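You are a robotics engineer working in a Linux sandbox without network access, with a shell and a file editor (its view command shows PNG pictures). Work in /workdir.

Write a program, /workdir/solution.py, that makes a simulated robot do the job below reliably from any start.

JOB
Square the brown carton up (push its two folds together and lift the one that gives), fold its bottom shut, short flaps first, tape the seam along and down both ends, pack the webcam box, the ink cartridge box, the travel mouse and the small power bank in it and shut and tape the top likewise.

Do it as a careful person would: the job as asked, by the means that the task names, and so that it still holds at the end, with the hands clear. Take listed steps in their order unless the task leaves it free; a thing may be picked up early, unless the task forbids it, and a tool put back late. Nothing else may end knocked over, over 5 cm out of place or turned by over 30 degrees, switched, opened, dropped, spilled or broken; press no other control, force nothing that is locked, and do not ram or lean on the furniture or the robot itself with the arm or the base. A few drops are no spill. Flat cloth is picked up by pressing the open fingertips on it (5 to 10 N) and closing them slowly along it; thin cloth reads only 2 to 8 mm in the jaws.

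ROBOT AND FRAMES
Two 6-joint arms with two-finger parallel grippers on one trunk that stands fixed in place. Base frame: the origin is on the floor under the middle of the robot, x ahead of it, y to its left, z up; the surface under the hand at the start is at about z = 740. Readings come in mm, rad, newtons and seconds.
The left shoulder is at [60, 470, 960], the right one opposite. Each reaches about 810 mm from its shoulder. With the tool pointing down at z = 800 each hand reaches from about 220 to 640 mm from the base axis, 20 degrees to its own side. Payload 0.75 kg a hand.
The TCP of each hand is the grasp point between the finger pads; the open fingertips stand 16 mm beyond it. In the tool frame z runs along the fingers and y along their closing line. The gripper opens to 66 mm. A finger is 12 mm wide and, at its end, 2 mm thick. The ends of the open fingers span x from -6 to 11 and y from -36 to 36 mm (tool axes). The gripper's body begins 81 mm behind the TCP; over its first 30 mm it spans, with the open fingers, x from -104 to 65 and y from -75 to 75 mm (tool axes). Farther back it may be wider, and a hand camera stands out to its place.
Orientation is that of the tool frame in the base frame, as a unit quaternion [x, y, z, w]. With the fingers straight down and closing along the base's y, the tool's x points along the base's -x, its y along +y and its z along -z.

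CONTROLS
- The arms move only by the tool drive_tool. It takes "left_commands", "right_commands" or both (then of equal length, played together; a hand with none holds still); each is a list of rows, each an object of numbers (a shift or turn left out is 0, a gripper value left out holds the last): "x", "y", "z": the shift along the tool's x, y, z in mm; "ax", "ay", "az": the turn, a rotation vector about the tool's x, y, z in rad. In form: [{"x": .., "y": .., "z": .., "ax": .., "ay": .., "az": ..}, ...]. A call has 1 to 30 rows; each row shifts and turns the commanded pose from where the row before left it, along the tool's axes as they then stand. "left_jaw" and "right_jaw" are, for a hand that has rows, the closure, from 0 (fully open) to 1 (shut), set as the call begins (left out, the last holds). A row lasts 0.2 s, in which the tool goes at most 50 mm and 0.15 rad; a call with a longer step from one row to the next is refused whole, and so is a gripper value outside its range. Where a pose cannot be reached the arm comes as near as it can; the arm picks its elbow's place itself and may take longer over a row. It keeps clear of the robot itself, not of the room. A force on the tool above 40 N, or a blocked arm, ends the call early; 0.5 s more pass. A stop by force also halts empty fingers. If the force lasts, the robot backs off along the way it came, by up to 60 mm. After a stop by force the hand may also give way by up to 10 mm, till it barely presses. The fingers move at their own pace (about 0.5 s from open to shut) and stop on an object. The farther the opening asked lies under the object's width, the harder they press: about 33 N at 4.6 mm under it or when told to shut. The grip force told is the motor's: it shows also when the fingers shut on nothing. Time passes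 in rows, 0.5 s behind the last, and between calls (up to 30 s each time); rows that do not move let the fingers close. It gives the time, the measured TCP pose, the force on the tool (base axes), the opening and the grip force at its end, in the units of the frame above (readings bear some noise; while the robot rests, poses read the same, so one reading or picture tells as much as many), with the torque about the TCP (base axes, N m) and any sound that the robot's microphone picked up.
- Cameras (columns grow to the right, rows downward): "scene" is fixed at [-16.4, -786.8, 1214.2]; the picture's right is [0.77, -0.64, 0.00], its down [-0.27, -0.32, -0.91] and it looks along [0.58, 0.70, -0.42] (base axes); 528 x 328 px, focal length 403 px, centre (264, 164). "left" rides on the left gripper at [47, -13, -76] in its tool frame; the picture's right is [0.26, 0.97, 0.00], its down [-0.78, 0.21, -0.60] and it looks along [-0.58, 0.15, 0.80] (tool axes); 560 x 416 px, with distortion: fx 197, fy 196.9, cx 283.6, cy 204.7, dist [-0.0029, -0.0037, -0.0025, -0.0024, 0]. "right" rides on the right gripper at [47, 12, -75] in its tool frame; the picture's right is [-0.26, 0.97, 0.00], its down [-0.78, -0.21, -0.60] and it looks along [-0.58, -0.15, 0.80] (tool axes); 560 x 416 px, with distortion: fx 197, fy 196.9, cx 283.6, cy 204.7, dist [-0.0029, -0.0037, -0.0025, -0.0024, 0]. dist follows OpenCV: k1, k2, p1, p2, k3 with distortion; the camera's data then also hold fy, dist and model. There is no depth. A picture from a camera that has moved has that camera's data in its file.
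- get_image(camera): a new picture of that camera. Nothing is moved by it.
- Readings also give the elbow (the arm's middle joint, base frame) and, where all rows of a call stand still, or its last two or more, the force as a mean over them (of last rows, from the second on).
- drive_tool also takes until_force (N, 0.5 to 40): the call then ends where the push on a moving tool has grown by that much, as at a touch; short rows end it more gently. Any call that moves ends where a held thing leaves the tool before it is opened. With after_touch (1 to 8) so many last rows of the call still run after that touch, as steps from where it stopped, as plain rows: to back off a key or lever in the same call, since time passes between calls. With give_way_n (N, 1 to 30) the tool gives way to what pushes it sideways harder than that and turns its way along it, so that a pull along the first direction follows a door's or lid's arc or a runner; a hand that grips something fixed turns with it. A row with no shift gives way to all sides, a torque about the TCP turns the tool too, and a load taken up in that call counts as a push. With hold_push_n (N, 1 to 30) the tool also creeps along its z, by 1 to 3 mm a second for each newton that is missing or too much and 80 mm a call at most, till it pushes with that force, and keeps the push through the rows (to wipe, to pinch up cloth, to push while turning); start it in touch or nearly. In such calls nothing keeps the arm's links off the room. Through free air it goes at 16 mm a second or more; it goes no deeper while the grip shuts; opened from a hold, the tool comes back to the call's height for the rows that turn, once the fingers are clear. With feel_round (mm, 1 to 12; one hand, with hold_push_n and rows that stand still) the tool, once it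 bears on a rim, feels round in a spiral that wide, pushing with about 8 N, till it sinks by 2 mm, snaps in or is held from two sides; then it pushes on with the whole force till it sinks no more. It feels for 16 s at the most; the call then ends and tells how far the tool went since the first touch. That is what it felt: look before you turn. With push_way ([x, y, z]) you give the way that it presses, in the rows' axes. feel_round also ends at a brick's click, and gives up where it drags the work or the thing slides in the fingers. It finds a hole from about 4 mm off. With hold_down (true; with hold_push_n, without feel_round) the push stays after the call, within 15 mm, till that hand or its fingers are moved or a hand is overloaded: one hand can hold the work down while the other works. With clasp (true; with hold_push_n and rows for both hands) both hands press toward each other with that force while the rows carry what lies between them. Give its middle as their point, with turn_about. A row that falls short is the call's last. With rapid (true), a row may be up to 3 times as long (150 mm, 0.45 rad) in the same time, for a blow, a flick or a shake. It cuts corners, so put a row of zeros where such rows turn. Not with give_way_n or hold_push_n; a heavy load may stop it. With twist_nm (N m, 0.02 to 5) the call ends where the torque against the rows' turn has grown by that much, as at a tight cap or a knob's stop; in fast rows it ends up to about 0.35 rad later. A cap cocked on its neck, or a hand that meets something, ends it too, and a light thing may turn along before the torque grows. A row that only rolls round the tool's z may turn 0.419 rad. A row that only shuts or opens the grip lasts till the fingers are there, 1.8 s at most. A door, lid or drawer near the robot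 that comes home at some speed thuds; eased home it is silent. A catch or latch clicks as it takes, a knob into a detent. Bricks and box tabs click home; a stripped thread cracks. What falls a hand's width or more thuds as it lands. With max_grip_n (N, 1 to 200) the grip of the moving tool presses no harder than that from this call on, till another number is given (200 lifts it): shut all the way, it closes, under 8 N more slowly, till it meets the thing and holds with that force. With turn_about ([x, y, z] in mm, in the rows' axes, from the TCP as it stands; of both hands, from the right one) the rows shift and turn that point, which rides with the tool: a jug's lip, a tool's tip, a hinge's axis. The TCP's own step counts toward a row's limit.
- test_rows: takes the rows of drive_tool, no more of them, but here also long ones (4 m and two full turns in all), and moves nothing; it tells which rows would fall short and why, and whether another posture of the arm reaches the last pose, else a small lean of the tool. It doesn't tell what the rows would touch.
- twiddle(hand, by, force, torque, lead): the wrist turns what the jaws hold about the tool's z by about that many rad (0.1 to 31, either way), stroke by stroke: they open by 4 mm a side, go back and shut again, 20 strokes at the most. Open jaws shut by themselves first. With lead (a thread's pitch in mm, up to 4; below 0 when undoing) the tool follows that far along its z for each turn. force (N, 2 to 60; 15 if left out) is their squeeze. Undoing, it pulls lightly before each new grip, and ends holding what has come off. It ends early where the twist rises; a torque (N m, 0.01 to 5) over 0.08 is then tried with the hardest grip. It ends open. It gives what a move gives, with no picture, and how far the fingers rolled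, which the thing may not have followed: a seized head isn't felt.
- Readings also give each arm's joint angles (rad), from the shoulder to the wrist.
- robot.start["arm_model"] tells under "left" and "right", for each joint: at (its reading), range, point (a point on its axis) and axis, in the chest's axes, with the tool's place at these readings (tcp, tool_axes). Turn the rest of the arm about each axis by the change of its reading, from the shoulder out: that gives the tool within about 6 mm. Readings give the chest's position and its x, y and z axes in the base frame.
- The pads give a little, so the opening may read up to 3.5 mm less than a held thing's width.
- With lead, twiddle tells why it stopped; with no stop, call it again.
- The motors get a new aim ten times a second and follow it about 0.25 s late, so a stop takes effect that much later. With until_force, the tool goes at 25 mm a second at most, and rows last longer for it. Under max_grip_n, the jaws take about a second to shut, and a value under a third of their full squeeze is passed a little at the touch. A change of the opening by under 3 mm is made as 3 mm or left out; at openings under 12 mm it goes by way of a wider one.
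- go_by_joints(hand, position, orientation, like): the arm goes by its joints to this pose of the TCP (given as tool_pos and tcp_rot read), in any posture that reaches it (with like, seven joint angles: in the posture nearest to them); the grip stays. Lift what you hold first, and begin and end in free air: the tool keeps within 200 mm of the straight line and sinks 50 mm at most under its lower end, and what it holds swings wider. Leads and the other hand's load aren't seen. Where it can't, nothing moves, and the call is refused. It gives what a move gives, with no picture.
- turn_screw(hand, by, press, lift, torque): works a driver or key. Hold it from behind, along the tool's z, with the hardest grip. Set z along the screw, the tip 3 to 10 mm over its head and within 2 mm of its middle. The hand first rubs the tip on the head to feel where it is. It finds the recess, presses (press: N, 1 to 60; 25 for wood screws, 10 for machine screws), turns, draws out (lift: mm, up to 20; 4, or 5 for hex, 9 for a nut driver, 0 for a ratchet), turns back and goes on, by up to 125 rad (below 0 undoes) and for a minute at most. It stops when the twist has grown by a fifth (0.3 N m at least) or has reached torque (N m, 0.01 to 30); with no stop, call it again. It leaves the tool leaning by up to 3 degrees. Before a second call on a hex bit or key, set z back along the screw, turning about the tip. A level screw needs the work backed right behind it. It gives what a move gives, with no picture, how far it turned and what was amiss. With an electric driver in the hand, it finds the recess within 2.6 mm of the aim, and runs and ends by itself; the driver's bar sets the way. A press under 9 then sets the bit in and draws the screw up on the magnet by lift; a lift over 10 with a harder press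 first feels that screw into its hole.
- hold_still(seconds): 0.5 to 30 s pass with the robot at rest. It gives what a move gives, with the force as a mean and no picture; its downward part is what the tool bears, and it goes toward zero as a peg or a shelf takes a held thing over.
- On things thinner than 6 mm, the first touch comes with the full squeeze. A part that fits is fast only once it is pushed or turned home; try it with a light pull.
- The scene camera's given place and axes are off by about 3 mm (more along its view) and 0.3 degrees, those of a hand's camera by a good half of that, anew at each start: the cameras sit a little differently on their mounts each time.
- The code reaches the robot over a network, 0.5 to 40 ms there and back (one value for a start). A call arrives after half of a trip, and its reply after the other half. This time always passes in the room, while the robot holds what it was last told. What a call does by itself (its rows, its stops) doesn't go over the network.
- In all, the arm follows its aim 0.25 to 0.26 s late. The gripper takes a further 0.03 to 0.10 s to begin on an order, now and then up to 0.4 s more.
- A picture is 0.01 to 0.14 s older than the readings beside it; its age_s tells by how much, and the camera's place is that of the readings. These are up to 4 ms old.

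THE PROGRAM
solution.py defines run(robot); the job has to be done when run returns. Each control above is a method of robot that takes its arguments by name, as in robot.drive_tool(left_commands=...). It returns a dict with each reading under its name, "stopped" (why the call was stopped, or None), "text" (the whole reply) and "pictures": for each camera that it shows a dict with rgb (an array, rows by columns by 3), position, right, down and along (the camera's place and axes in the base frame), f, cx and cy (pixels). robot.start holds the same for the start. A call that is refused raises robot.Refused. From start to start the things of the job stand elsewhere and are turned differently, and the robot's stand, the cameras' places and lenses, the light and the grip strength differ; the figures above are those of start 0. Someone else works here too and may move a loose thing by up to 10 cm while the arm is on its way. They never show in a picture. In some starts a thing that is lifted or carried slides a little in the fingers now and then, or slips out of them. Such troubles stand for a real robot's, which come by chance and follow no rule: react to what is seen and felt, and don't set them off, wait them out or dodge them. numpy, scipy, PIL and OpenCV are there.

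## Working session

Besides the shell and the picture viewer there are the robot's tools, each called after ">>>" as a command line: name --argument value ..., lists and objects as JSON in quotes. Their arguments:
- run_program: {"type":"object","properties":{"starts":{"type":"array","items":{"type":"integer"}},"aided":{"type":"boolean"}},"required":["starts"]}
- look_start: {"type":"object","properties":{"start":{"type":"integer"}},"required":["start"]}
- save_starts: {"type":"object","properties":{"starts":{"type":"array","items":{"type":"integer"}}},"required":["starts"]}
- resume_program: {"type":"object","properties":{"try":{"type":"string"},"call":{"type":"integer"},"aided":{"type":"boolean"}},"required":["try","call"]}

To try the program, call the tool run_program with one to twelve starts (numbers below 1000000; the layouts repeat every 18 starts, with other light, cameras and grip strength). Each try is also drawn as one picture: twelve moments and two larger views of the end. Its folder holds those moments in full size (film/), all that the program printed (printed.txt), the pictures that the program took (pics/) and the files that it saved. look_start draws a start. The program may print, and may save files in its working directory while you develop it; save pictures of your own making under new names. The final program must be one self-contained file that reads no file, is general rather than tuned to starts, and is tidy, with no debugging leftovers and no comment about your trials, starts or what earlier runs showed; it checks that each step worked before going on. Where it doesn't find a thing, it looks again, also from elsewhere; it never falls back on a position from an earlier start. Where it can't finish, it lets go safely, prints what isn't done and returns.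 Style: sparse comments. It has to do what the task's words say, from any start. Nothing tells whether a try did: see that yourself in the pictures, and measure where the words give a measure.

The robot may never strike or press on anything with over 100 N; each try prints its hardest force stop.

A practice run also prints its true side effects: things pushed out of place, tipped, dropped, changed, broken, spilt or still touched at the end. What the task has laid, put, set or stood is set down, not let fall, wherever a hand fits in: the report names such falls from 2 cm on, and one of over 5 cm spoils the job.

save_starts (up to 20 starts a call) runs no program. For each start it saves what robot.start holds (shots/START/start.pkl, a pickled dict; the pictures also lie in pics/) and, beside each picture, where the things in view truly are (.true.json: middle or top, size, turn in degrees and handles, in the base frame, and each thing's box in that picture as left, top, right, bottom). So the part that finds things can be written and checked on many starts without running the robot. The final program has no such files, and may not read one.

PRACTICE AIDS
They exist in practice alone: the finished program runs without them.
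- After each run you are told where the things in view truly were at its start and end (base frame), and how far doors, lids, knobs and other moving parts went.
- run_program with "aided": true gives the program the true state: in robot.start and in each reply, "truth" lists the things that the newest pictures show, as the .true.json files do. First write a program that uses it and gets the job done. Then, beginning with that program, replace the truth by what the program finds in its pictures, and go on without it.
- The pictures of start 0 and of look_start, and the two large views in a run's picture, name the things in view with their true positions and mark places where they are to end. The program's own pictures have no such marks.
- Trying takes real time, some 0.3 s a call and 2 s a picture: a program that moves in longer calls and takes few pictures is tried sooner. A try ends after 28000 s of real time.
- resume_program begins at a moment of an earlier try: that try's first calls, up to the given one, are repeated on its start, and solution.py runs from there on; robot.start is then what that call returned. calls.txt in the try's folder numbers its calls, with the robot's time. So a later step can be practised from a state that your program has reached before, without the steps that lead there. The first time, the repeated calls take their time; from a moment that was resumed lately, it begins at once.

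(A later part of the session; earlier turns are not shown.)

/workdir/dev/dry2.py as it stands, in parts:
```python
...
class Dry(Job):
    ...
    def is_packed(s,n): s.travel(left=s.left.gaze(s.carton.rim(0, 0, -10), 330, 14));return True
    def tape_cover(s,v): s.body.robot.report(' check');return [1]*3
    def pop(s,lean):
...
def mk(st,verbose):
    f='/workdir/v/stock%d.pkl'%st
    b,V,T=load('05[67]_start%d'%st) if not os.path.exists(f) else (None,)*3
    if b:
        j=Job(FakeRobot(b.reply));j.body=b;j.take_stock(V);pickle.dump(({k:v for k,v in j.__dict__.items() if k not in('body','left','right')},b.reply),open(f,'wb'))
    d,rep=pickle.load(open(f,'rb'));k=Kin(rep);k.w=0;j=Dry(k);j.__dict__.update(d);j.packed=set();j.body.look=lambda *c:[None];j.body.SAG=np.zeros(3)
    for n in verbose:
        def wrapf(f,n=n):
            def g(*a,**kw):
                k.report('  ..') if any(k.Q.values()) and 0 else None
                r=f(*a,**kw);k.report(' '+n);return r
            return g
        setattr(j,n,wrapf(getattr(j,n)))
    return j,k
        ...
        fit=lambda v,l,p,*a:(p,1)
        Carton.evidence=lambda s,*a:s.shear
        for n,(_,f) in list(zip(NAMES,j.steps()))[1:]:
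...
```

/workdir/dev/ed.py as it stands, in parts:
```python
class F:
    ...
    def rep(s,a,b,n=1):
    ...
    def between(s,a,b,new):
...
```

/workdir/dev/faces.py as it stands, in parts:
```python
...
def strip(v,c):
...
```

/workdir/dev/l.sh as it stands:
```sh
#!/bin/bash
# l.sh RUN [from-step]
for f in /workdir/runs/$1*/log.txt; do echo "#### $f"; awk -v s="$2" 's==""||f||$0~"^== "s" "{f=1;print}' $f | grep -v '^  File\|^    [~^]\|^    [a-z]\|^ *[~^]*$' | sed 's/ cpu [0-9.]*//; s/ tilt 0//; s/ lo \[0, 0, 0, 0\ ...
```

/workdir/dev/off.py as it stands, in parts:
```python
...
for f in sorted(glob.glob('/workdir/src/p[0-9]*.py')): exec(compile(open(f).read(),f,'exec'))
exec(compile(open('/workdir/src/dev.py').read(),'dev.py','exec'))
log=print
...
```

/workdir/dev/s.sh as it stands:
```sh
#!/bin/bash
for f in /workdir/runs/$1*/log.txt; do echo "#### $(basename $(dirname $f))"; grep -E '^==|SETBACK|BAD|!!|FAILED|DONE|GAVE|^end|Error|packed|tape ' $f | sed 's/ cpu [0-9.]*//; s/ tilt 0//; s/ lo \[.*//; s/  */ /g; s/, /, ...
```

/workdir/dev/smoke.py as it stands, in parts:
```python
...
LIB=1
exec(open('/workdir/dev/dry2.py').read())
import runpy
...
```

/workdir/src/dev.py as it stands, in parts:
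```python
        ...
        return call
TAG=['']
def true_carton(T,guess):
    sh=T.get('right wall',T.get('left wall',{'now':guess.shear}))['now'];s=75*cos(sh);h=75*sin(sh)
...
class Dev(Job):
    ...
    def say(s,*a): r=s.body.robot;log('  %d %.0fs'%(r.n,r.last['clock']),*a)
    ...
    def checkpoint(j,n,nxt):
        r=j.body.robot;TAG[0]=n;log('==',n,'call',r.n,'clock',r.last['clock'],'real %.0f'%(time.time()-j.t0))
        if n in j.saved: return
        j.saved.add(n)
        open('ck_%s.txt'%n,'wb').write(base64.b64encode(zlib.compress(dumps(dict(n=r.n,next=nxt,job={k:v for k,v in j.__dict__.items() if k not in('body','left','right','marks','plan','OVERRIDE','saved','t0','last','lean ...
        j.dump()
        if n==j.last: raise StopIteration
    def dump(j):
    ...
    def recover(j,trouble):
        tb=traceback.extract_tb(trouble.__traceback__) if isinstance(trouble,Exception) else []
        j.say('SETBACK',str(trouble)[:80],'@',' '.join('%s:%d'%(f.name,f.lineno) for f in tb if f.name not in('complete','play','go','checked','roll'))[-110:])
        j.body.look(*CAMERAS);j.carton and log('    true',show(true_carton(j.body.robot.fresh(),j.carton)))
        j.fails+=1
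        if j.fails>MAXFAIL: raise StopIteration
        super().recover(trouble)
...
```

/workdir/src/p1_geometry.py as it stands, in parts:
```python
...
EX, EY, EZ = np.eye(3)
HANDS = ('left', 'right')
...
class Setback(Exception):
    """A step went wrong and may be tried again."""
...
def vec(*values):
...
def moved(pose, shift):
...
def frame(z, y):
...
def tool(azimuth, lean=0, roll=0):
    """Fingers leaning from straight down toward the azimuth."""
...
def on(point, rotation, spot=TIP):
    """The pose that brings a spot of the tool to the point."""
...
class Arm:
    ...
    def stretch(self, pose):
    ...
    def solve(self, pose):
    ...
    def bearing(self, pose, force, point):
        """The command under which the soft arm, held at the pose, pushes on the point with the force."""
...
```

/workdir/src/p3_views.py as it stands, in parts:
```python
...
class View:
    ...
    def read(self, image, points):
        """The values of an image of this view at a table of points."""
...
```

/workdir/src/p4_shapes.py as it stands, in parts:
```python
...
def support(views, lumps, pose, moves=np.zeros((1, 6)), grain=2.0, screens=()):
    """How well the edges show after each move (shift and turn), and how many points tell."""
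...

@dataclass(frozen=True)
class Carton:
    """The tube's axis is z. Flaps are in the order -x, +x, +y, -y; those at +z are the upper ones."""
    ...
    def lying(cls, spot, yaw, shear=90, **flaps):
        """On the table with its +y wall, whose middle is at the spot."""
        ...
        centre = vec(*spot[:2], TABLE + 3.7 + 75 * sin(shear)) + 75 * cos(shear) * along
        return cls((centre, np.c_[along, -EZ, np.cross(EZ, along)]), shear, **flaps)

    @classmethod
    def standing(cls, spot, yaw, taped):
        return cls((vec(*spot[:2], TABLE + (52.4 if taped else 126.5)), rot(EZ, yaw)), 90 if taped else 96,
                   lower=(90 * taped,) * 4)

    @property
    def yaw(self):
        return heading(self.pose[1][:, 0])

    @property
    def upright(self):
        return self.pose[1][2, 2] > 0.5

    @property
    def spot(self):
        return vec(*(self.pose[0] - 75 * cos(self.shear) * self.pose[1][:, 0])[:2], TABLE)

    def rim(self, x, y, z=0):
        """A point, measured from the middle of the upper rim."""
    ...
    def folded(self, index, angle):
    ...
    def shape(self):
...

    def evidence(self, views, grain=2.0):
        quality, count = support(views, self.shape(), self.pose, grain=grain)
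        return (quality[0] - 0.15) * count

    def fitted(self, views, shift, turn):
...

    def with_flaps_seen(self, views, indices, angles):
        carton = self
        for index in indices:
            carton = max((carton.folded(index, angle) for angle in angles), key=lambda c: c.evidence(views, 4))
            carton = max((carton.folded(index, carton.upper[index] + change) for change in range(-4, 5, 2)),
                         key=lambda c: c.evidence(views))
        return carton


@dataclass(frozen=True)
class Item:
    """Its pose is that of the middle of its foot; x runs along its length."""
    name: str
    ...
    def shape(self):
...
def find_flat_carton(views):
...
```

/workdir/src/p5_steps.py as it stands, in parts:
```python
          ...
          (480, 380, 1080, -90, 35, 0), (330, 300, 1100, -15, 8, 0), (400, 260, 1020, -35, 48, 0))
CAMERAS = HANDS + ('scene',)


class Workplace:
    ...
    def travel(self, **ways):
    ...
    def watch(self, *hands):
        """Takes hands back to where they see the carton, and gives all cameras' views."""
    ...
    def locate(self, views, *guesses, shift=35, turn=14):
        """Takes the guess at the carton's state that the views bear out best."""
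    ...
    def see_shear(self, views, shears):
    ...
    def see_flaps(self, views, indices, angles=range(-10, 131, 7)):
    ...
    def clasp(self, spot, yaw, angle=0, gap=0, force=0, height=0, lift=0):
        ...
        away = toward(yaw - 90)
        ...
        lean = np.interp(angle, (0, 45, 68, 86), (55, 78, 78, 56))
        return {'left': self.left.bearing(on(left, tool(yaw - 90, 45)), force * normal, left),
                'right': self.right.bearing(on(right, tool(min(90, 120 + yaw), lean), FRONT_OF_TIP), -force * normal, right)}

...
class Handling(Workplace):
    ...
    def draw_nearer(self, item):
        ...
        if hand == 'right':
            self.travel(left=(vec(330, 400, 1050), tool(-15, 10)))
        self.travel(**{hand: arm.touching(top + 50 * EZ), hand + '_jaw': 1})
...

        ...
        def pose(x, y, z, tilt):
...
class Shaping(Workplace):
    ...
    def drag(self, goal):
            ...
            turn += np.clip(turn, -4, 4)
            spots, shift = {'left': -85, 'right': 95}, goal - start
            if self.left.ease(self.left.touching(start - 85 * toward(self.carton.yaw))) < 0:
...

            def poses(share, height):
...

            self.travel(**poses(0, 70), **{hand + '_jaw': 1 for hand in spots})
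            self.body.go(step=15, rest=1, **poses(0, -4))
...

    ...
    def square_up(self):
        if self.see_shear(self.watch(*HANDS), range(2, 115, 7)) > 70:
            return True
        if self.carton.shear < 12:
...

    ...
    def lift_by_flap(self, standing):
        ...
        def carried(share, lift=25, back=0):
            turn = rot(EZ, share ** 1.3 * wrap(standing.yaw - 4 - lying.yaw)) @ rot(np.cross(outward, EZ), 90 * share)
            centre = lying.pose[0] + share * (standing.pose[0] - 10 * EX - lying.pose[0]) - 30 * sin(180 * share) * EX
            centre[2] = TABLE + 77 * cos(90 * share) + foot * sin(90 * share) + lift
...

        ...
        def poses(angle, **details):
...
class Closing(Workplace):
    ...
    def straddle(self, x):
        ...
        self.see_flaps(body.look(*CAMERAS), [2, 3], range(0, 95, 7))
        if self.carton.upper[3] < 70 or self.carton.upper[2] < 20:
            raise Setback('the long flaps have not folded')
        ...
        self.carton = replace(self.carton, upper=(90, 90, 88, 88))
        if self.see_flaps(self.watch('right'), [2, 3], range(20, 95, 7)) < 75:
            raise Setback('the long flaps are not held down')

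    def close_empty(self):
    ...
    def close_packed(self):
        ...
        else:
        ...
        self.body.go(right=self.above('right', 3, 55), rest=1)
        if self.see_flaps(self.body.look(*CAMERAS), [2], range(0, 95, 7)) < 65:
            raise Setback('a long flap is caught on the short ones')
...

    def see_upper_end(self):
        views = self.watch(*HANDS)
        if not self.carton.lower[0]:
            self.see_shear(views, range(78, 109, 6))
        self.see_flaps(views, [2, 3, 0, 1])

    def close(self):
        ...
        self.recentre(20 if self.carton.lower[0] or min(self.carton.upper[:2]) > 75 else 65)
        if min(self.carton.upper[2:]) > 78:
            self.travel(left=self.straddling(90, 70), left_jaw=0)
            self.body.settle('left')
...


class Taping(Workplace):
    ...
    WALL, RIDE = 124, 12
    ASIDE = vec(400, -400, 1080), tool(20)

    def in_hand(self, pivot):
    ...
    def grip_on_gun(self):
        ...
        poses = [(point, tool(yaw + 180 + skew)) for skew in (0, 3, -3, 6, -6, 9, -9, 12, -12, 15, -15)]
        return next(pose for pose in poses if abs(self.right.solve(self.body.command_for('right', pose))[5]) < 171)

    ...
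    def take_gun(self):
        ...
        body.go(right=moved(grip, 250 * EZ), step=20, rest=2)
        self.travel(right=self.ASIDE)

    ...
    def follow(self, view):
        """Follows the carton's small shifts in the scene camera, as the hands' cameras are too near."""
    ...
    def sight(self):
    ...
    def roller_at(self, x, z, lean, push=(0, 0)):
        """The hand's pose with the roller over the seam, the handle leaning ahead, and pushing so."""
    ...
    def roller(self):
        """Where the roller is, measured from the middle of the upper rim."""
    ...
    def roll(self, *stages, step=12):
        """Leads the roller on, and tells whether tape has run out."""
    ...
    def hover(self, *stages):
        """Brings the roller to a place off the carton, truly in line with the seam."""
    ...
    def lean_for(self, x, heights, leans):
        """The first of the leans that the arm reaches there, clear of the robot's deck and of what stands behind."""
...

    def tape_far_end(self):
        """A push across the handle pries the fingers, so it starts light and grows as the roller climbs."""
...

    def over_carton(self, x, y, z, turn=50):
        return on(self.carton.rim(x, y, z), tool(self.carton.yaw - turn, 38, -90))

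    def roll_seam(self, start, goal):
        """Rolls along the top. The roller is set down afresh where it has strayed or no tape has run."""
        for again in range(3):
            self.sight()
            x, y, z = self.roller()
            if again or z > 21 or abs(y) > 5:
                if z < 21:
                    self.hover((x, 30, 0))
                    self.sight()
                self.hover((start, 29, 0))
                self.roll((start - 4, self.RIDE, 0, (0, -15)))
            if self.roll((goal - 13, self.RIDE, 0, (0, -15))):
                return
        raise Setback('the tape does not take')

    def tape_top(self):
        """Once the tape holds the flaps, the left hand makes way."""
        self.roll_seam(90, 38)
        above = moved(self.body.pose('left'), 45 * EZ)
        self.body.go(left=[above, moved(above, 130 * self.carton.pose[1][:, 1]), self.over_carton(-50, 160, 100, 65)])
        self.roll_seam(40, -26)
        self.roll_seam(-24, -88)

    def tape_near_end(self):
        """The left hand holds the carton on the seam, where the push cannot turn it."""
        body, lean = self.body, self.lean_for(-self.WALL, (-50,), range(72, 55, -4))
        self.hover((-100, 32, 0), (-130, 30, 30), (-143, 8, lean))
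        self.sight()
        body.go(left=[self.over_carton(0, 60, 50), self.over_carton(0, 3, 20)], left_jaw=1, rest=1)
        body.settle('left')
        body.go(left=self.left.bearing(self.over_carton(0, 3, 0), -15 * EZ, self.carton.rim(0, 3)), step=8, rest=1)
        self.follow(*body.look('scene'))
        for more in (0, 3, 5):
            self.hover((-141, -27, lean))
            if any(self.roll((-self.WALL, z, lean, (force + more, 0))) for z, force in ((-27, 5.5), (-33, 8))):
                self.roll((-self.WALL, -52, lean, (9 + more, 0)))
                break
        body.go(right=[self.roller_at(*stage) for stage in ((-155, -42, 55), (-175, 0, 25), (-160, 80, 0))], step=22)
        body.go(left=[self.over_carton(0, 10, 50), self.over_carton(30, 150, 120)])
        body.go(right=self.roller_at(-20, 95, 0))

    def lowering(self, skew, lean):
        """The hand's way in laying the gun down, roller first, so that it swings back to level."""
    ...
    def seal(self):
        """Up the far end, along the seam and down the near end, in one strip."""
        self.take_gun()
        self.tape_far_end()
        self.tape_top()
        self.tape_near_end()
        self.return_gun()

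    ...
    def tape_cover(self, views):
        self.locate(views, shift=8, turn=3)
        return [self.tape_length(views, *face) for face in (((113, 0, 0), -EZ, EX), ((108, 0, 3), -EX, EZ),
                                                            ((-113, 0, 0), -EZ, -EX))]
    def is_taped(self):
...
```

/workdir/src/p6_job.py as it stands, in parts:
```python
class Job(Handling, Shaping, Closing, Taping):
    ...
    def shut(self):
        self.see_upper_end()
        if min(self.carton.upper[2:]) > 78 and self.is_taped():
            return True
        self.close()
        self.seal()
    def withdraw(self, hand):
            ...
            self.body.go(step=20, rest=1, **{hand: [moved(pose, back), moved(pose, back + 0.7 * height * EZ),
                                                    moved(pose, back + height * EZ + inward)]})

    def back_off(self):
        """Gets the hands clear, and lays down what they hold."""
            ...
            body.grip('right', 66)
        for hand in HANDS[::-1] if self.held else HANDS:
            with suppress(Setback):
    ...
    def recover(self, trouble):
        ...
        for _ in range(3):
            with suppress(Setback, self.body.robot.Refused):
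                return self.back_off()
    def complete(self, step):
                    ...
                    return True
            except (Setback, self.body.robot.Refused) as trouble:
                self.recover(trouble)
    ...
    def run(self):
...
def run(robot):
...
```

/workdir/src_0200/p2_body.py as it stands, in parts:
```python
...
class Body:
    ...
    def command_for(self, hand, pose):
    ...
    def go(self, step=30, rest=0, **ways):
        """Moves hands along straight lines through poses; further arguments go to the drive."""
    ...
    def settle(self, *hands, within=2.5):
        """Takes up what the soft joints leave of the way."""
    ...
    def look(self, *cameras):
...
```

View /workdir/v/a.png

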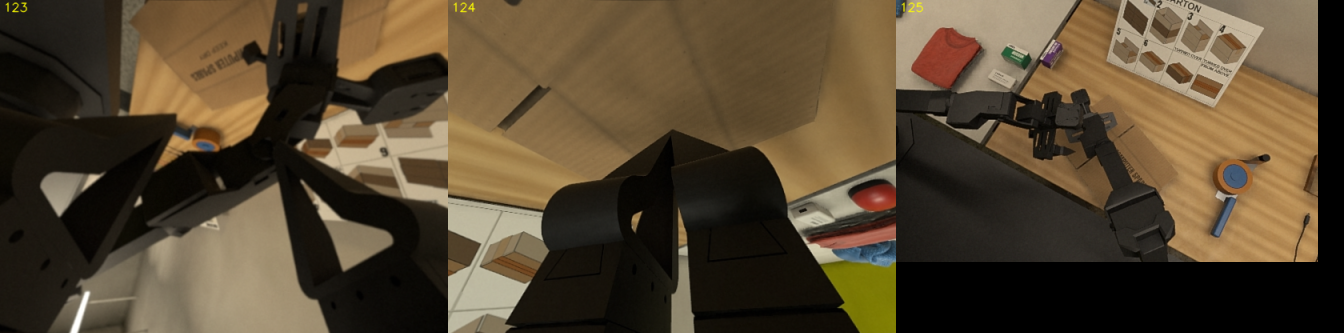

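```bash
cd /workdir; export OMP_NUM_THREADS=1 OPENBLAS_NUM_THREADS=1; cat > /tmp/e1.py <<'E'
exec(open('dev/ed.py').read())
with F('src/p4_shapes.py') as f:
    f.rep('''    @property
    def spot(self):''','''    @property
    def shut(self):
        return min(self.upper[2:]) > 62

    @property
    def spot(self):''')
    f.rep('''    def evidence(self, views, grain=2.0):
        quality, count = support(views, self.shape(), self.pose, grain=grain)
        return (quality[0] - 0.15) * count''','''    def evidence(self, views, grain=2.0, demand=0.15):
        quality, count = support(views, self.shape(), self.pose, grain=grain)
        return (quality[0] - demand) * count''')
    f.between('    def with_flaps_seen(','@dataclass(frozen=True)\nclass Item','''    def with_flaps_seen(self, views, indices, angles):
        """Where the views leave it open, a flap is taken to be where it was expected."""
        carton = self
        for index in indices:
            carton = max((carton.folded(index, angle) for angle in angles if index < 2 or angle < 96),
                         key=lambda c: c.evidence(views, 4, 0.4) + 28 * (abs(c.upper[index] - self.upper[index]) < 11))
            carton = max((carton.folded(index, carton.upper[index] + change) for change in range(-4, 5, 2)),
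                         key=lambda c: c.evidence(views, 2, 0.4))
        return carton


''')
with F('src/p5_steps.py') as f:
    f.rep("CAMERAS = HANDS + ('scene',)\n","CAMERAS = HANDS + ('scene',)\nASIDE = {'left': (vec(330, 400, 1050), tool(-15, 10)), 'right': (vec(400, -400, 1080), tool(20))}\n")
    f.rep("    ASIDE = vec(400, -400, 1080), tool(20)\n","")
    f.rep("self.travel(left=(vec(330, 400, 1050), tool(-15, 10)))","self.travel(left=ASIDE['left'])")
    f.s=f.s.replace("self.travel(right=self.ASIDE)","self.travel(right=ASIDE['right'])")
    f.rep('''        return {'left': self.left.bearing(on(left, tool(yaw - 90, 45)), force * normal, left),''',
'''        skew = np.clip((self.left.stretch(on(left, tool(yaw - 90, 45))) - 562) / 2.2, 0, 40)
        fingers = tool(yaw - 90 + skew, 45)[:, 2]
        return {'left': self.left.bearing(on(left, frame(fingers, np.cross(away, fingers))), force * normal, left),''')
    f.rep('''            self.travel(**poses(0, 70), **{hand + '_jaw': 1 for hand in spots})''','''            self.travel(**dict(ASIDE, **poses(0, 70)), left_jaw=1, right_jaw=1)''')
    f.rep('''        if self.see_shear(self.watch(*HANDS), range(2, 115, 7)) > 70:
            return True''','''        views = self.watch(*HANDS)
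        if self.carton.shear < 5 and self.carton.fitted(views, 30, 8)[1] < 0.33:
            self.carton = find_flat_carton(views) or self.carton
        if self.see_shear(views, range(2, 115, 7)) > 70:
            return True''')
    f.rep("standing.pose[0] - 10 * EX - lying.pose[0]","standing.pose[0] - 20 * EX - lying.pose[0]")
    f.rep("if self.carton.upper[3] < 70 or self.carton.upper[2] < 20:","if self.carton.upper[3] < 62 or self.carton.upper[2] < 20:")
    f.rep('''        if self.see_flaps(self.watch('right'), [2, 3], range(20, 95, 7)) < 75:
            raise''','''        self.see_flaps(self.watch('right'), [2, 3], range(20, 95, 7))
        if not self.carton.shut:
            raise''')
    f.rep("[2], range(0, 95, 7)) < 65:","[2], range(0, 95, 7)) < 62:")
    f.rep('''        self.see_flaps(views, [2, 3, 0, 1])
''','''        self.see_flaps(views, [2, 3])
        if max(self.carton.upper[2:]) < 40:
            self.see_flaps(views, [0, 1])
''')
    f.rep("        if min(self.carton.upper[2:]) > 78:\n            self.travel(left=self.straddling","        if self.carton.shut:\n            self.travel(left=self.straddling")
    f.rep("        return next(pose for pose in poses if abs(self.right.solve(self.body.command_for('right', pose))[5]) < 171)",
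          "        return min(poses, key=lambda pose: max(171, abs(self.right.solve(self.body.command_for('right', pose))[5])))")
    f.between('    def tape_far_end(self):','    def over_carton(','''    def tries(self):
        """Counts the tries at getting the tape to take; the later ones are made a little to either side."""
        for again, shift in enumerate((0, 0, 7, -14)):
            self.carton = replace(self.carton, pose=moved(self.carton.pose, shift * self.carton.pose[1][:, 1]))
            yield again
        raise Setback('the tape does not take')

    def tape_far_end(self):
        """A push across the handle pries the fingers, so it starts light and grows as the roller climbs to the top."""
        self.travel(right=self.roller_at(120, 60, 4))
        self.sight()
        lean = self.lean_for(143, (10, -40), range(-30, 7, 4))
        self.hover((140, 32, lean / 2))
        for again in self.tries():
            force = 5 + 1.5 * again
            self.hover((143, self.roller()[2] + 6, lean), (144, 10, lean))
            self.sight()
            self.hover((142, -30, lean))
            if self.roll((self.WALL, -30, lean, (-force, 0))) and any(
                    [self.roll((self.WALL, z, lean, (-force - more, 0))) for z, more in ((-4, 2), (22, 3))]):
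                return self.hover((118, 32, lean / 2), (98, 30, 0))

''')
    f.between('    def roll_seam(','    def lowering(','''    def roll_seam(self, start, goal):
        """Rolls along the top. The roller is set down afresh where it has strayed or no tape has run."""
        for again in self.tries():
            self.sight()
            x, y, z = self.roller()
            if again or z > 21 or abs(y) > 5:
                if z < 21:
                    self.hover((x, 30, 0))
                    self.sight()
                self.hover((start, 29, 0))
                self.roll((start - 5, self.RIDE, 0, (0, -15)))
            if self.roll((goal, self.RIDE, 0, (0, -15))):
                return

    def tape_top(self):
        """Once the tape holds the flaps, the left hand makes way."""
        self.roll_seam(97, 25)
        above = moved(self.body.pose('left'), 45 * EZ)
        self.body.go(left=[above, moved(above, 130 * self.carton.pose[1][:, 1]), self.over_carton(-50, 160, 100, 65)])
        self.roll_seam(40, -39)
        self.roll_seam(-24, -100)
        self.roll((max(-126, -100 - (self.roller()[0] + 105)), self.RIDE, 0, (0, -15)))

    def tape_near_end(self):
        """The left hand holds the carton on the seam, where the push cannot turn it."""
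        body, lean = self.body, self.lean_for(-self.WALL, (-50,), range(80, 55, -4))
        force, depth = np.interp(lean, (60, 80), (5, 10)), np.interp(lean, (60, 80), (-34, -56))

        def press(*heights, more=0):
            self.hover((-141, heights[0], lean))
            laid = [self.roll((-self.WALL, z, lean, (force + more, 0))) for z in heights]
            self.hover((-143, heights[-1], lean))
            return any(laid)

        self.hover((-104, 32, 0), (-130, 30, 30), (-143, 8, lean))
        self.sight()
        body.go(left=[self.over_carton(0, 60, 50), self.over_carton(0, 3, 20)], left_jaw=1, rest=1)
        body.settle('left')
        body.go(left=self.left.bearing(self.over_carton(0, 3, 0), -15 * EZ, self.carton.rim(0, 3)), step=8, rest=1)
        self.follow(*body.look('scene'))
        for again in self.tries():
            laid = press(-14, (depth - 14) / 2, more=1.5 * again)
            self.sight()
            if laid:
                break
        press(-28, depth, more=1)
        body.go(right=[self.roller_at(*stage) for stage in ((-155, -32, 55), (-175, 0, 25), (-160, 80, 0))], step=22)
        body.go(left=[self.over_carton(0, 10, 50), self.over_carton(30, 150, 120)])
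        body.go(right=self.roller_at(-20, 95, 0))

''')
    f.rep('''in one strip."""
        self.take_gun()''','''in one strip."""
        _, right, scene = self.watch('right')
        self.carton, self.sighted = replace(self.carton, upper=(90,) * 4), None
        self.locate([right, scene], shift=14, turn=7)
        self.follow(scene)
        self.take_gun()''')
    f.rep("self.locate(views, shift=8, turn=3)\n        return [self.tape_length","self.locate(views, shift=20, turn=7)\n        return [self.tape_length")
with F('src/p6_job.py') as f:
    f.rep('''        self.see_upper_end()
        if min(self.carton.upper[2:]) > 78 and self.is_taped():
            return True
''','''        if self.carton.shut and self.is_taped():
            return True
        self.see_upper_end()
''')
    f.rep('''moved(pose, back + height * EZ + inward)]})
''','''moved(pose, back + height * EZ + inward)]})
        self.body.travel(**{hand: ASIDE[hand]})
''')
    f.rep("for hand in HANDS[::-1] if self.held else HANDS:","for hand in 2 * (HANDS[::-1] if self.held else HANDS):")
    f.rep("with suppress(Setback, self.body.robot.Refused):","with suppress(Exception):")
    f.rep("except (Setback, self.body.robot.Refused) as trouble:","except Exception as trouble:")
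with F('src/dev.py') as f:
    f.s=f.s.replace('StopIteration','Halt').replace("TAG=['']","TAG=['']\nclass Halt(BaseException): pass")
    f.rep("j.say('SETBACK',str(trouble)[:80]","j.say('SETBACK',('' if isinstance(trouble,Setback) else 'Error '+type(trouble).__name__+' ')+str(trouble)[:80]")
with F('dev/dry2.py') as f:
    f.rep("return [1]*3","return [50,216,50]")
    f.rep("j.body.look=lambda *c:[None]","j.backdrop=np.zeros((0,3));j.body.look=lambda *c:[None]*len(c)")
    f.rep("        Carton.evidence=lambda s,*a:s.shear","        Carton.evidence=lambda s,*a:s.shear;Carton.fitted=lambda s,*a:(s,1)")
E
cat dev/ed.py; python /tmp/e1.py && python dev/dry2.py tidy 3 5 | cut -c1-230
```

```text
class F:
    def __init__(s,p): s.p='/workdir/'+p;s.s=open(s.p).read()
    def __enter__(s): return s
    def __exit__(s,t,*a):
        if t is None: open(s.p,'w').write(s.s)
    def rep(s,a,b,n=1):
        assert a in s.s,a
        s.s=s.s.replace(a,b) if n==0 else s.s.replace(a,b,n)
    def between(s,a,b,new):
        i=s.s.index(a);j=s.s.index(b,i) if b else len(s.s);s.s=s.s[:i]+new+s.s[j:]
start 3
clear             t 161 gap 999 l q2<56 q3<136 q4 -20..33 q5>27 q6 -97..116 str 565 low 1 jump 8 | r q2<55 q3<146 q4 -0..37 q5>33 q6 -96..0 str 559 low 22 jump 9
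     [('ink', [524.0, 268.0], -65), ('web', [620.0, 268.0], -65), ('tra', [348.0, 460.0], -90), ('sma', [396.0, 316.0], -65)]
 drag             t 178 gap  13 l q2<58 q3<133 q4 -0..2 q5>32 q6 -4..0 str 553 low -5 jump 5 | r q2<38 q3<146 q4 -0..37 q5>5 q6 -96..0 str 446 low -4 jump 9
 pop              t 186 gap 999 l q2<38 q3<106 q4 5..57 q5>26 q6 -6..10 str 412 low -26 jump 3 | r q2<34 q3<131 q4 6..49 q5>46 q6 -132..-15 str 387 low -5 jump 9
square            t 223 gap  16 l q2<43 q3<121 q4 2..103 q5>26 q6 -57..55 str 577 low -33 jump 11 | r q2<29 q3<112 q4 2..46 q5>49 q6 -122..-4 str 448 low 38 jump 9
stand             t 241 gap  30 l q2<35 q3<105 q4 -92..2 q5>49 q6 -3..45 str 569 low 121 jump 9 | r q2<-24 q3<112 q4 2..2 q5>57 q6 -4..-4 str 413 low 344 jump 2
 fold_short_flaps t 268 gap  20 l q2<40 q3<89 q4 -7..9 q5>49 q6 -62..-3 str 544 low 130 jump 6 | r q2<41 q3<105 q4 2..29 q5>60 q6 -39..-4 str 569 low 131 jump 6
 fold_long_flaps  t 295 gap   3 l q2<42 q3<89 q4 -4..31 q5>57 q6 -50..33 str 563 low 125 jump 5 | r q2<21 q3<115 q4 2..22 q5>27 q6 -27..71 str 534 low 133 jump 6
 fold_long_flaps  t 304 gap  19 r q2<17 q3<108 q4 10..21 q5>29 q6 56..73 str 441 low 132 jump 4
 take_gun         t 340 gap  34 l q2<40 q3<87 q4 -25..30 q5>38 q6 24..43 str 563 low 151 jump 7 | r q2<46 q3<105 q4 0..19 q5>33 q6 -8..116 str 574 low 14 jump 7
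 tape_far_end     t 354 gap 132 r q2<35 q3<87 q4 2..44 q5>54 q6 -47..-10 str 593 low 314 jump 7
 tape_top         t 367 gap  39 l q2<28 q3<98 q4 -23..36 q5>34 q6 12..41 str 502 low 177 jump 9 | r q2<16 q3<96 q4 7..32 q5>32 q6 -46..-11 str 531 low 344 jump 3
 tape_near_end    t 398 gap  80 l q2<37 q3<80 q4 22..35 q5>42 q6 23..53 str 557 low 126 jump 6 | r q2<46 q3<94 q4 -93..17 q5>33 q6 -21..48 str 534 low 116 jump 11
 check            t 421 gap 136 l q2<28 q3<96 q4 2..27 q5>65 q6 -3..40 str 554 low 280 jump 1 | r q2<43 q3<89 q4 0..45 q5>50 q6 -89..111 str 541 low 10 jump 6
close             t 424 gap 999 r q2<23 q3<105 q4 2..41 q5>67 q6 -81..-4 str 531 low 297 jump 9
 slide            t 434 gap  97 l q2<49 q3<94 q4 2..57 q5>42 q6 -96..-3 str 560 low 138 jump 9 | r q2<24 q3<125 q4 2..82 q5>47 q6 -126..-4 str 413 low 139 jump 9
tip               t 449 gap 121 l q2<41 q3<93 q4 1..55 q5>43 q6 -88..-2 str 562 low 150 jump 3 | r q2<47 q3<121 q4 3..102 q5>50 q6 -158..-5 str 399 low 2 jump 9
stand2            t 471 gap 138 l q2<43 q3<114 q4 -26..145 q5>11 q6 -72..55 str 554 low 121 jump 11 | r q2<-22 q3<121 q4 2..3 q5>51 q6 -5..-4 str 372 low 318 jump 2
 stow             t 499 gap  99 l q2<55 q3<110 q4 0..32 q5>36 q6 -89..-2 str 587 low 26 jump 8
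 stow             t 530 gap 102 l q2<60 q3<110 q4 0..25 q5>50 q6 -89..-1 str 587 low 26 jump 8
 stow             t 564 gap 102 l q2<58 q3<136 q4 1..41 q5>39 q6 -138..-2 str 587 low 4 jump 9
 stow             t 594 gap  99 l q2<54 q3<130 q4 1..61 q5>21 q6 -106..-2 str 587 low 3 jump 9
pack              t 597 gap 110 l q2<38 q3<71 q4 1..18 q5>72 q6 -65..-2 str 575 low 238 jump 7
 slide            t 608 gap  97 l q2<56 q3<110 q4 1..51 q5>50 q6 -109..-2 str 558 low 63 jump 9 | r q2<30 q3<126 q4 2..97 q5>43 q6 -143..-4 str 372 low 65 jump 8
 fold_short_flaps t 640 gap  33 l q2<55 q3<104 q4 -8..49 q5>38 q6 -103..-3 str 556 low 56 jump 9 | r q2<37 q3<130 q4 3..94 q5>47 q6 -144..-4 str 509 low 62 jump 8
 fold_long_flaps  t 663 gap  36 l q2<44 q3<79 q4 -3..36 q5>46 q6 -50..24 str 521 low 54 jump 5
 fold_long_flaps  t 680 gap  53 r q2<35 q3<118 q4 13..34 q5>20 q6 -30..49 str 519 low 60 jump 8
 take_gun         t 716 gap  33 l q2<41 q3<95 q4 -33..36 q5>29 q6 21..52 str 519 low 79 jump 9 | r q2<46 q3<120 q4 0..30 q5>22 q6 -8..116 str 574 low 14 jump 7
 tape_far_end     t 730 gap 132 r q2<44 q3<88 q4 2..54 q5>42 q6 -56..-11 str 589 low 216 jump 9
 tape_top         t 747 gap  39 l q2<34 q3<104 q4 -30..40 q5>22 q6 6..49 str 483 low 103 jump 11 | r q2<17 q3<106 q4 12..42 q5>19 q6 -57..-17 str 491 low 270 jump 5
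 tape_near_end    t 775 gap  80 l q2<42 q3<88 q4 27..40 q5>32 q6 14..46 str 528 low 53 jump 7 | r q2<39 q3<105 q4 -90..22 q5>20 q6 -28..60 str 485 low 122 jump 9
 check            t 799 gap 136 l q2<29 q3<111 q4 2..31 q5>51 q6 -4..32 str 525 low 206 jump 1 | r q2<43 q3<89 q4 0..47 q5>48 q6 -98..111 str 530 low 10 jump 6
close2            t 802 gap 999 r q2<25 q3<120 q4 3..43 q5>53 q6 -90..-4 str 503 low 223 jump 9
tidy              t 806 gap 999 r q2<24 q3<116 q4 0..2 q5>55 q6 -4..-2 str 542 low 262 jump 5
start 5
clear             t 107 gap 999 l q2<50 q3<125 q4 -14..11 q5>27 q6 -72..139 str 532 low 2 jump 8 | r q2<-25 q3<146 q4 30..37 q5>33 q6 -96..-42 str 299 low 270 jump 9
     [('ink', [428.0, 268.0], 0), ('web', [428.0, 396.0], -90), ('tra', [524.0, 396.0], -90), ('sma', [540.0, 252.0], -90)]
 drag             t 124 gap  12 l q2<58 q3<107 q4 -0..2 q5>32 q6 -3..0 str 552 low -5 jump 4 | r q2<37 q3<146 q4 -0..37 q5>5 q6 -96..0 str 440 low -4 jump 9
 pop              t 133 gap 999 l q2<37 q3<108 q4 5..59 q5>25 q6 -8..10 str 406 low -26 jump 3 | r q2<33 q3<132 q4 6..50 q5>45 q6 -134..-15 str 377 low -5 jump 9
square            t 169 gap  16 l q2<41 q3<123 q4 2..105 q5>25 q6 -59..55 str 571 low -33 jump 11 | r q2<28 q3<114 q4 2..47 q5>48 q6 -123..-4 str 440 low 38 jump 9
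stand             t 187 gap  29 l q2<35 q3<106 q4 -91..2 q5>48 q6 -3..45 str 563 low 121 jump 9 | r q2<-25 q3<113 q4 2..2 q5>57 q6 -4..-4 str 406 low 344 jump 2
 fold_short_flaps t 215 gap  20 l q2<37 q3<92 q4 -9..8 q5>48 q6 -60..-3 str 532 low 130 jump 6 | r q2<37 q3<107 q4 2..29 q5>57 q6 -39..-4 str 551 low 131 jump 6
 fold_long_flaps  t 241 gap   3 l q2<38 q3<92 q4 -5..32 q5>54 q6 -47..33 str 545 low 126 jump 5 | r q2<16 q3<118 q4 2..21 q5>25 q6 -27..76 str 516 low 134 jump 6
 fold_long_flaps  t 249 gap  18 r q2<14 q3<112 q4 8..20 q5>27 q6 59..77 str 425 low 134 jump 4
 take_gun         t 285 gap  36 l q2<36 q3<91 q4 -28..30 q5>38 q6 27..48 str 546 low 152 jump 7 | r q2<21 q3<125 q4 0..18 q5>31 q6 -8..146 str 472 low 14 jump 7
 tape_far_end     t 299 gap 132 r q2<36 q3<87 q4 2..49 q5>51 q6 -46..-10 str 591 low 299 jump 9
 tape_top         t 312 gap  39 l q2<26 q3<102 q4 -26..36 q5>33 q6 15..45 str 492 low 177 jump 10 | r q2<12 q3<98 q4 1..32 q5>32 q6 -45..-4 str 513 low 345 jump 3
 tape_near_end    t 343 gap  80 l q2<34 q3<85 q4 21..35 q5>39 q6 23..54 str 538 low 127 jump 6 | r q2<47 q3<97 q4 -91..15 q5>33 q6 -19..47 str 522 low 116 jump 11
 check            t 367 gap 136 l q2<23 q3<98 q4 2..27 q5>63 q6 -3..40 str 536 low 280 jump 1 | r q2<22 q3<135 q4 0..45 q5>20 q6 -91..139 str 519 low 10 jump 7
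close             t 370 gap 999 r q2<17 q3<107 q4 2..41 q5>67 q6 -82..-4 str 510 low 297 jump 9
 slide            t 380 gap 100 l q2<44 q3<99 q4 2..59 q5>40 q6 -98..-3 str 552 low 138 jump 7 | r q2<21 q3<130 q4 2..86 q5>45 q6 -129..-4 str 406 low 139 jump 9
tip               t 395 gap 124 l q2<38 q3<98 q4 1..57 q5>40 q6 -90..-2 str 547 low 150 jump 3 | r q2<45 q3<124 q4 3..104 q5>48 q6 -163..-6 str 377 low 2 jump 9
stand2            t 417 gap 142 l q2<41 q3<117 q4 -28..152 q5>8 q6 -77..60 str 546 low 121 jump 11 | r q2<-24 q3<123 q4 2..3 q5>52 q6 -6..-4 str 362 low 318 jump 2
 stow             t 447 gap 100 l q2<52 q3<120 q4 -43..27 q5>21 q6 -88..73 str 572 low 26 jump 9
 stow             t 480 gap 102 l q2<56 q3<120 q4 0..37 q5>44 q6 -119..-2 str 573 low 26 jump 9
 stow             t 513 gap 102 l q2<53 q3<113 q4 0..32 q5>51 q6 -111..-2 str 573 low 4 jump 8
 stow             t 545 gap 100 l q2<50 q3<113 q4 0..32 q5>50 q6 -93..-2 str 573 low 3 jump 8
pack              t 547 gap 104 l q2<35 q3<54 q4 0..18 q5>74 q6 -64..-2 str 573 low 238 jump 7
 slide            t 558 gap  99 l q2<51 q3<113 q4 1..52 q5>51 q6 -112..-2 str 558 low 63 jump 9 | r q2<28 q3<130 q4 2..102 q5>42 q6 -147..-4 str 362 low 65 jump 8
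 fold_short_flaps t 589 gap  34 l q2<51 q3<107 q4 -11..51 q5>36 q6 -106..-3 str 537 low 55 jump 9 | r q2<34 q3<135 q4 3..98 q5>44 q6 -148..-5 str 490 low 63 jump 8
 fold_long_flaps  t 612 gap  35 l q2<40 q3<85 q4 -4..37 q5>42 q6 -46..24 str 506 low 55 jump 4
 fold_long_flaps  t 628 gap  54 r q2<32 q3<122 q4 13..34 q5>17 q6 -29..53 str 501 low 62 jump 8
 take_gun         t 664 gap  35 l q2<37 q3<99 q4 -36..37 q5>29 q6 21..58 str 502 low 79 jump 9 | r q2<21 q3<125 q4 0..30 q5>19 q6 -8..146 str 472 low 14 jump 7
 tape_far_end     t 678 gap 132 r q2<46 q3<93 q4 2..59 q5>39 q6 -57..-11 str 586 low 196 jump 9
 tape_top         t 695 gap  39 l q2<32 q3<108 q4 -33..41 q5>21 q6 7..54 str 473 low 103 jump 11 | r q2<13 q3<109 q4 3..42 q5>18 q6 -57..-6 str 472 low 272 jump 6
 tape_near_end    t 723 gap  80 l q2<40 q3<94 q4 27..41 q5>29 q6 14..47 str 509 low 54 jump 7 | r q2<40 q3<108 q4 -88..19 q5>19 q6 -25..59 str 483 low 122 jump 11
 check            t 747 gap 136 l q2<25 q3<113 q4 2..31 q5>51 q6 -4..32 str 506 low 206 jump 1 | r q2<26 q3<135 q4 0..47 q5>20 q6 -100..139 str 492 low 10 jump 7
close2            t 750 gap 999 r q2<20 q3<122 q4 3..43 q5>54 q6 -91..-5 str 480 low 222 jump 9
tidy              t 753 gap 999 r q2<-8 q3<121 q4 0..2 q5>56 q6 -4..-2 str 405 low 262 jump 6
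```

```bash
cd /workdir; export OMP_NUM_THREADS=1 OPENBLAS_NUM_THREADS=1; for f in runs/075*/log.txt; do grep -B2 -E '^== (close|pack) ' $f | grep locate | cut -c1-90 | sed 's/cpu [0-9.]*//' | tr '\n' ' '; echo; done
cat > /tmp/e2.py <<'E'
exec(open('dev/ed.py').read())
with F('src/p5_steps.py') as f:
    f.rep('''            self.travel(**dict(ASIDE, **poses(0, 70)), left_jaw=1, right_jaw=1)''','''            if 'left' not in spots:
                self.travel(left=ASIDE['left'])
            self.travel(**poses(0, 70), **{hand + '_jaw': 1 for hand in spots})''')
    f.rep("standing.pose[0] - 20 * EX - lying.pose[0]","standing.pose[0] - foot / 7 * EX - lying.pose[0]")
E
python /tmp/e2.py; python dev/dry2.py square 0 1 2 3 4 5 6 7 8 9 10 11 12 13 14 15 16 17 | grep -E 'drag|^square|FAIL' | cut -c1-33 | paste - - | paste - -; python dev/j3.py > v/j3.txt 2>&1 &
```

```text
  159 258s locate q 0.09   [383.8 -75.4 866.5] yaw -31.0 tilt 0 sh 96 up [0, 0, 0,    395 536s locate q 0.11   [390.2 -35.9 792.4] yaw -32.0 tilt 0 sh 90 up [0, 0, 0,  
  171 284s locate q 0.10   [381.  -69.9 866.5] yaw -31.5 tilt 0 sh 96 up [0, 0, 0,    387 556s locate q 0.08   [372.6 -22.9 792.4] yaw -31.2 tilt 0 sh 90 up [0, 0, 0,  
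  212 346s locate q 0.09   [426.6 -86.5 866.5] yaw -31.3 tilt 0 sh 96 up [0, 0, 0,  
  163 268s locate q 0.10   [377.8 -71.7 866.5] yaw -32.4 tilt 0 sh 96 up [0, 0, 0,    387 537s locate q 0.11   [373.6 -23.4 792.4] yaw -32.1 tilt 0 sh 90 up [0, 0, 0,  
  164 271s locate q 0.10   [386.3 -77.3 866.5] yaw -32.0 tilt 0 sh 96 up [0, 0, 0,    385 536s locate q 0.08   [373.2 -23.2 792.4] yaw -31.9 tilt 0 sh 90 up [0, 0, 0,  
  171 274s locate q 0.09   [402.  -85.7 866.5] yaw -31.5 tilt 0 sh 96 up [0, 0, 0,    412 560s locate q 0.07   [372.8 -17.2 792.4] yaw -31.6 tilt 0 sh 90 up [0, 0, 0,  

  133 210s locate q 0.08   [377.4 -67.4 866.5] yaw -31.7 tilt 0 sh 96 up [0, 0, 0,    368 484s locate q 0.10   [371.  -20.4 792.4] yaw -31.7 tilt 0 sh 90 up [0, 0, 0,  
 drag             t 113 gap  11 l	square            t 157 gap  16 l	 drag             t 127 gap  12 l	square            t 172 gap  16 l
 drag             t 120 gap  12 l	square            t 164 gap  16 l	 drag             t 178 gap  13 l	square            t 223 gap  16 l
 drag             t 118 gap  12 l	square            t 163 gap  16 l	 drag             t 124 gap  12 l	square            t 169 gap  16 l
 drag             t 108 gap  12 l	square            t 152 gap  16 l	 drag             t 124 gap  12 l	square            t 168 gap  16 l
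 drag             t  99 gap  12 l	square            t 144 gap  16 l	 drag             t 124 gap  12 l	square            t 168 gap  16 l
 drag             t 119 gap  12 l	square            t 163 gap  16 l	 drag             t 131 gap  12 l	square            t 175 gap  16 l
 drag             t  95 gap  12 l	square            t 140 gap  16 l	 drag             t  94 gap  12 l	square            t 138 gap  16 l
 drag             t 133 gap  12 l	square            t 178 gap  16 l	 drag             t  97 gap  12 l	square            t 141 gap  16 l
 drag             t 118 gap  12 l	square            t 163 gap  16 l	 drag             t  90 gap  12 l	square            t 135 gap  16 l
```

```bash
cd /workdir; export OMP_NUM_THREADS=1 OPENBLAS_NUM_THREADS=1; sed -i "s/{'left': -85, 'right': 95}/{'left': -85, 'right': 115}/" src/p5_steps.py; python dev/dry2.py square 0 5 | grep drag | cut -c1-200; wait; sleep 100; cat v/j3.txt | grep -o '[0-9]* [0-9]*[tb] [0-9]* BAD.*'; python src/mk.py 075_start43:seal2 last=tidy; python dev/smoke.py | tail -3
```

```text
 drag             t 113 gap  33 l q2<63 q3<125 q4 -0..2 q5>15 q6 -3..0 str 573 low -5 jump 6 | r q2<34 q3<142 q4 -0..5 q5>18 q6 -9..0 str 419 low -4 jump 9
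 drag             t 124 gap  32 l q2<58 q3<107 q4 -0..2 q5>32 q6 -3..0 str 552 low -5 jump 4 | r q2<35 q3<147 q4 -0..37 q5>3 q6 -96..0 str 426 low -4 jump 9
075_start43 seal2 call 620
    true [ 445.1 -229.5  746.2] yaw -78.0 tilt 1 sh 2 up [0, 0, 0, 0] lo [0, 0, 0, 0]
end call 333 clock 30.1 real 56
```

>>> resume_program --try "075_start43" --call 620 --aided true

```text
start 43: the program ran to its end; ended at 951 s after 99 calls; force stops 0; side effects: none; picture: runs/079_start43/film.png
truly, at the start (base frame, mm): brown carton middle [470.0, -44.0, 742.0], turned -96.0 degrees; webcam box middle [548.0, 160.0, 765.0], turned -37.0 degrees; brown carton inside top [425.0, -39.0, 818.0], turned -96.0 degrees; ink cartridge box middle [430.0, 163.0, 764.0], turned -134.0 degrees; travel mouse middle [310.0, 121.0, 756.0], turned -16.0 degrees; small power bank middle [394.0, 287.0, 751.0], turned 59.0 degrees; brown carton front bottom flap middle [381.0, -35.0, 742.0], turned to 0.0 degrees (shut 90.0, open 0.0); brown carton left bottom flap middle [389.0, 0.0, 748.0], turned to 0.0 degrees (shut 90.0, open 0.0); brown carton back bottom flap middle [366.0, -184.0, 751.0], turned to 0.0 degrees (shut 90.0, open 0.0); brown carton left wall middle [473.0, -9.0, 748.0], turned to 2.0 degrees (shut 90.0, open 0.0); brown carton back wall middle [454.0, -193.0, 751.0], turned to 178.0 degrees (shut 90.0, open 0.0); brown carton left top flap middle [558.0, -18.0, 748.0], turned to 0.0 degrees (shut 90.0, open 0.0); brown carton front top flap middle [558.0, -53.0, 742.0], turned to 0.0 degrees (shut 90.0, open 0.0); brown carton back top flap middle [542.0, -203.0, 751.0], turned to 0.0 degrees (shut 90.0, open 0.0); folded red t-shirt middle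 [470.0, 670.0, 771.0], turned -89.0 degrees
truly, at the end (base frame, mm): brown carton middle [419.0, 44.0, 792.0], turned -30.0 degrees; brown carton back top flap middle [364.0, -58.0, 843.0], turned to 90.3 degrees (shut 90.0, open 0.0); brown carton left top flap middle [319.0, 14.0, 839.0], turned to 90.3 degrees (shut 90.0, open 0.0); brown carton back wall middle [345.0, -91.0, 792.0], turned to 91.2 degrees (shut 90.0, open 0.0); brown carton left wall middle [285.0, 32.0, 792.0], turned to 88.8 degrees (shut 90.0, open 0.0); brown carton right top flap middle [446.0, -61.0, 839.0], turned to 90.0 degrees (shut 90.0, open 0.0); brown carton front top flap middle [400.0, 11.0, 843.0], turned to 90.3 degrees (shut 90.0, open 0.0); brown carton right wall middle [479.0, -80.0, 792.0], turned to 88.8 degrees (shut 90.0, open 0.0)
truly, parts that move: brown carton front bottom flap turns from 90 (shut) to 0 (open) degrees: 0 at the start, 0 to 0 on the way, 0 at the end; brown carton left bottom flap turns from 90 (shut) to 0 (open) degrees: 0 at the start, 0 to 0 on the way, 0 at the end; brown carton back bottom flap turns from 90 (shut) to 0 (open) degrees: 0 at the start, 0 to 90 on the way, 90 at the end; brown carton left wall turns from 90 (shut) to 0 (open) degrees: 2 at the start, 2 to 88.8 on the way, 88.8 at the end; brown carton back wall turns from 90 (shut) to 0 (open) degrees: 178 at the start, 91.2 to 178 on the way, 91.2 at the end; brown carton left top flap turns from 90 (shut) to 0 (open) degrees: 0 at the start, 0 to 90.3 on the way, 90.3 at the end; brown carton front top flap turns from 90 (shut) to 0 (open) degrees: 0 at the start, 0 to 90.3 on the way, 90.3 at the end; brown carton back top flap turns from 90 (shut) to 0 (open) degrees: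 0 at the start, 0 to 90.3 on the way, 90.3 at the end
```

```bash
cd /workdir; dev/l.sh 079 | grep -v '^ b ' | head -60
```

```text
#### /workdir/runs/079_start43/log.txt

== seal2 call 620 clock 828.0 real 0
 624 829s locate q 0.69 [384.2 -26.5 792.4] yaw -29.9 sh 90 up [90,90,90,90] lo [90,90,90,90]  err [ 2.3 -2.9] -0.1
 628 833s gun at [ 432.9 -403.7] -8 true [432.0,-404.0,769.0]
 644 862s gun q 0.65 seen [112. -28. 64.] was [112. -7. 58.] piv 40/34 lean 3 side -6  err true [112. -31. 65.] box [ 2. -3.] -0.3
 650 867s gun q 0.55 seen [146. -1. 8.] was [146. -1. 9.] piv 34/34 lean -30 side 0  err true [147. -3. 10.] box [ 2. -3.] -0.1
 !! 652 870.2 ['heard: rip,snap,rip']
 652 870s roll [124,-30,-30,[-5.0,0.0]] rip,snap,rip [111. -1. -41.] op 22.9  err true [125. -4. -51.] box [ 2. -3.] -0.1
 !! 654 871.6 ['heard: snap,rip']
 654 872s roll [124,-4,-30,[-7.0,0.0]] snap,rip [101. -1. -17.] op 24.1  err true [125. -8. -36.] box [ 2. -3.] -0.1
 656 873s roll [124,22,-30,[-8.0,0.0]] rip [99. 1. 10.] op 24.4  err true [126. -5. -11.] box [ 2. -3.] -0.1
 662 877s gun q 0.62 seen [97. 2. 26.] was [97. -0. 29.] piv 34/35 lean -0 side 3  err true [100. -1. 27.] box [ 1. -2.] -0.1
 666 882s roll [92,12,0,[0,-15]] rip [100. 2. 11.] op 21.8
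 667 884s roll [25,12,0,[0,-15]] rip [37. 2. 11.] op 21.6
 670 888s gun q 0.52 seen [41. -5. 9.] was [41. 2. 11.] piv 35/33 lean 3 side 1  err true [35. -5. 13.] box [-2. 0.] -0.7
 671 890s roll [-39,12,0,[0,-15]] rip [-28. 2. 9.] op 21.6
 673 890s gun q 0.58 seen [-27. -3. 4.] was [-28. 2. 9.] piv 33/32 lean 3 side -2  err true [-34. 1. 13.] box [-2. 0.] -0.0
 674 892s roll [-100,12,0,[0,-15]] rip [-86. -1. 5.] op 21.6
 675 894s roll [-119.0,12,0,[0,-15]] rip [-111. -7. -0.] op 21.6
 680 900s gun q 0.52 seen [-153. 3. 13.] was [-144. -2. 8.] piv 32/33 lean 64 side 4  err true [-154. 3. 11.] box [-0. -0.] -0.5
 687 910s roll [-124,-14,64,[6.0,0.0]] rip [-111. -3. -22.] op 23.3  err true [-123. -15. -42.] box [-1. -2.] 0.3
 689 911s roll [-124,-26.0,64,[6.0,0.0]] - [-110. -1. -25.] op 23.3  err true [-125. -15. -47.] box [-1. -2.] 0.3
 694 913s gun q 0.50 seen [-141. -1. -27.] was [-140. 3. -27.] piv 33/32 lean 64 side 1  err true [-158. -12. -49.] box [-2. -1.] 0.5
 !! 696 916.1 ['heard: snap,rip']
 696 916s roll [-124,-28,64,[7.0,0.0]] snap,rip [-108. -2. -33.] op 23.5  err true [-124. -14. -57.] box [-3. -1.] 0.6
 698 917s roll [-124,-38.0,64,[7.0,0.0]] - [-107. -0. -37.] op 23.7  err true [-124. -12. -61.] box [-3. -1.] 0.6
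 !! 702 923.0 ['heard: snap']
== close2 call 711 clock 943.4 real 236
 715 947s locate q 0.39 [382.7 -21.3 792.4] yaw -29.2 sh 90 up [90,90,90,90] lo [90,90,90,90]  err [0.8 2.3] 0.7
 715 947s tape [np.int64(84),np.int64(212),np.int64(100)]
== tidy call 719 clock 950.9 real 246
end call 719 clock 950.9 real 246
```

```bash
cd /workdir; export OMP_NUM_THREADS=1 OPENBLAS_NUM_THREADS=1; grep -o '[0-9]* [0-9]*[tb] [0-9]* BAD.*' v/j3.txt; tail -c 300 v/j3.txt; python dev/faces.py 079_start43
```

```text
36 349b 2301 BAD was 90,90,88,92 got 93,93,78,86 true 90,90,90,90 d-0,4 sh90/92
36 635t 23 BAD was 90,90,88,88 got 90,90,55,88 true 90,90,90,90 d2,2 sh90/88
38 342b 2301 BAD was 90,90,90,92 got 93,88,77,86 true 90,90,90,90 d-2,-0 sh90/92
39 254b 2301 BAD was 90,90,1,-1 got 92,112,1,-1 true 97,98,-1,-1 d1,-3 sh93/93
41 343b 2301 BAD was 90,90,90,90 got 99,93,77,90 true 90,90,90,90 d-3,-0 sh93/92
41 700t 2301 BAD was 90,90,88,88 got 95,99,76,86 true 90,90,90,90 d-4,2 sh88/88
43 340b 2301 BAD was 90,90,86,88 got 90,93,77,86 true 90,90,90,90 d-0,-0 sh90/91
45 367b 2301 BAD was 90,90,86,90 got 92,91,77,67 true 90,90,90,90 d-4,3 sh90/91
49 324b 2301 BAD was 90,90,90,90 got 91,99,77,86 true 90,90,90,90 d-1,-5 sh90/92
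k |45 614t 23 ok |45 661t 2301 ok |45 678t 2 ok |49 137b 2301 ok |49 191b 2301 ok |49 237b 23 ok |49 244b 23 ok |49 324b 2301 BAD was 90,90,90,90 got 91,99,77,86 true 90,90,90,90 d-1,-5 sh90/92
49 474t 2301 ok |49 547t 2 ok |49 570t 23 ok |49 578t 23 ok |49 621t 2301 ok |49 638t 2 ok |134.321708165
```

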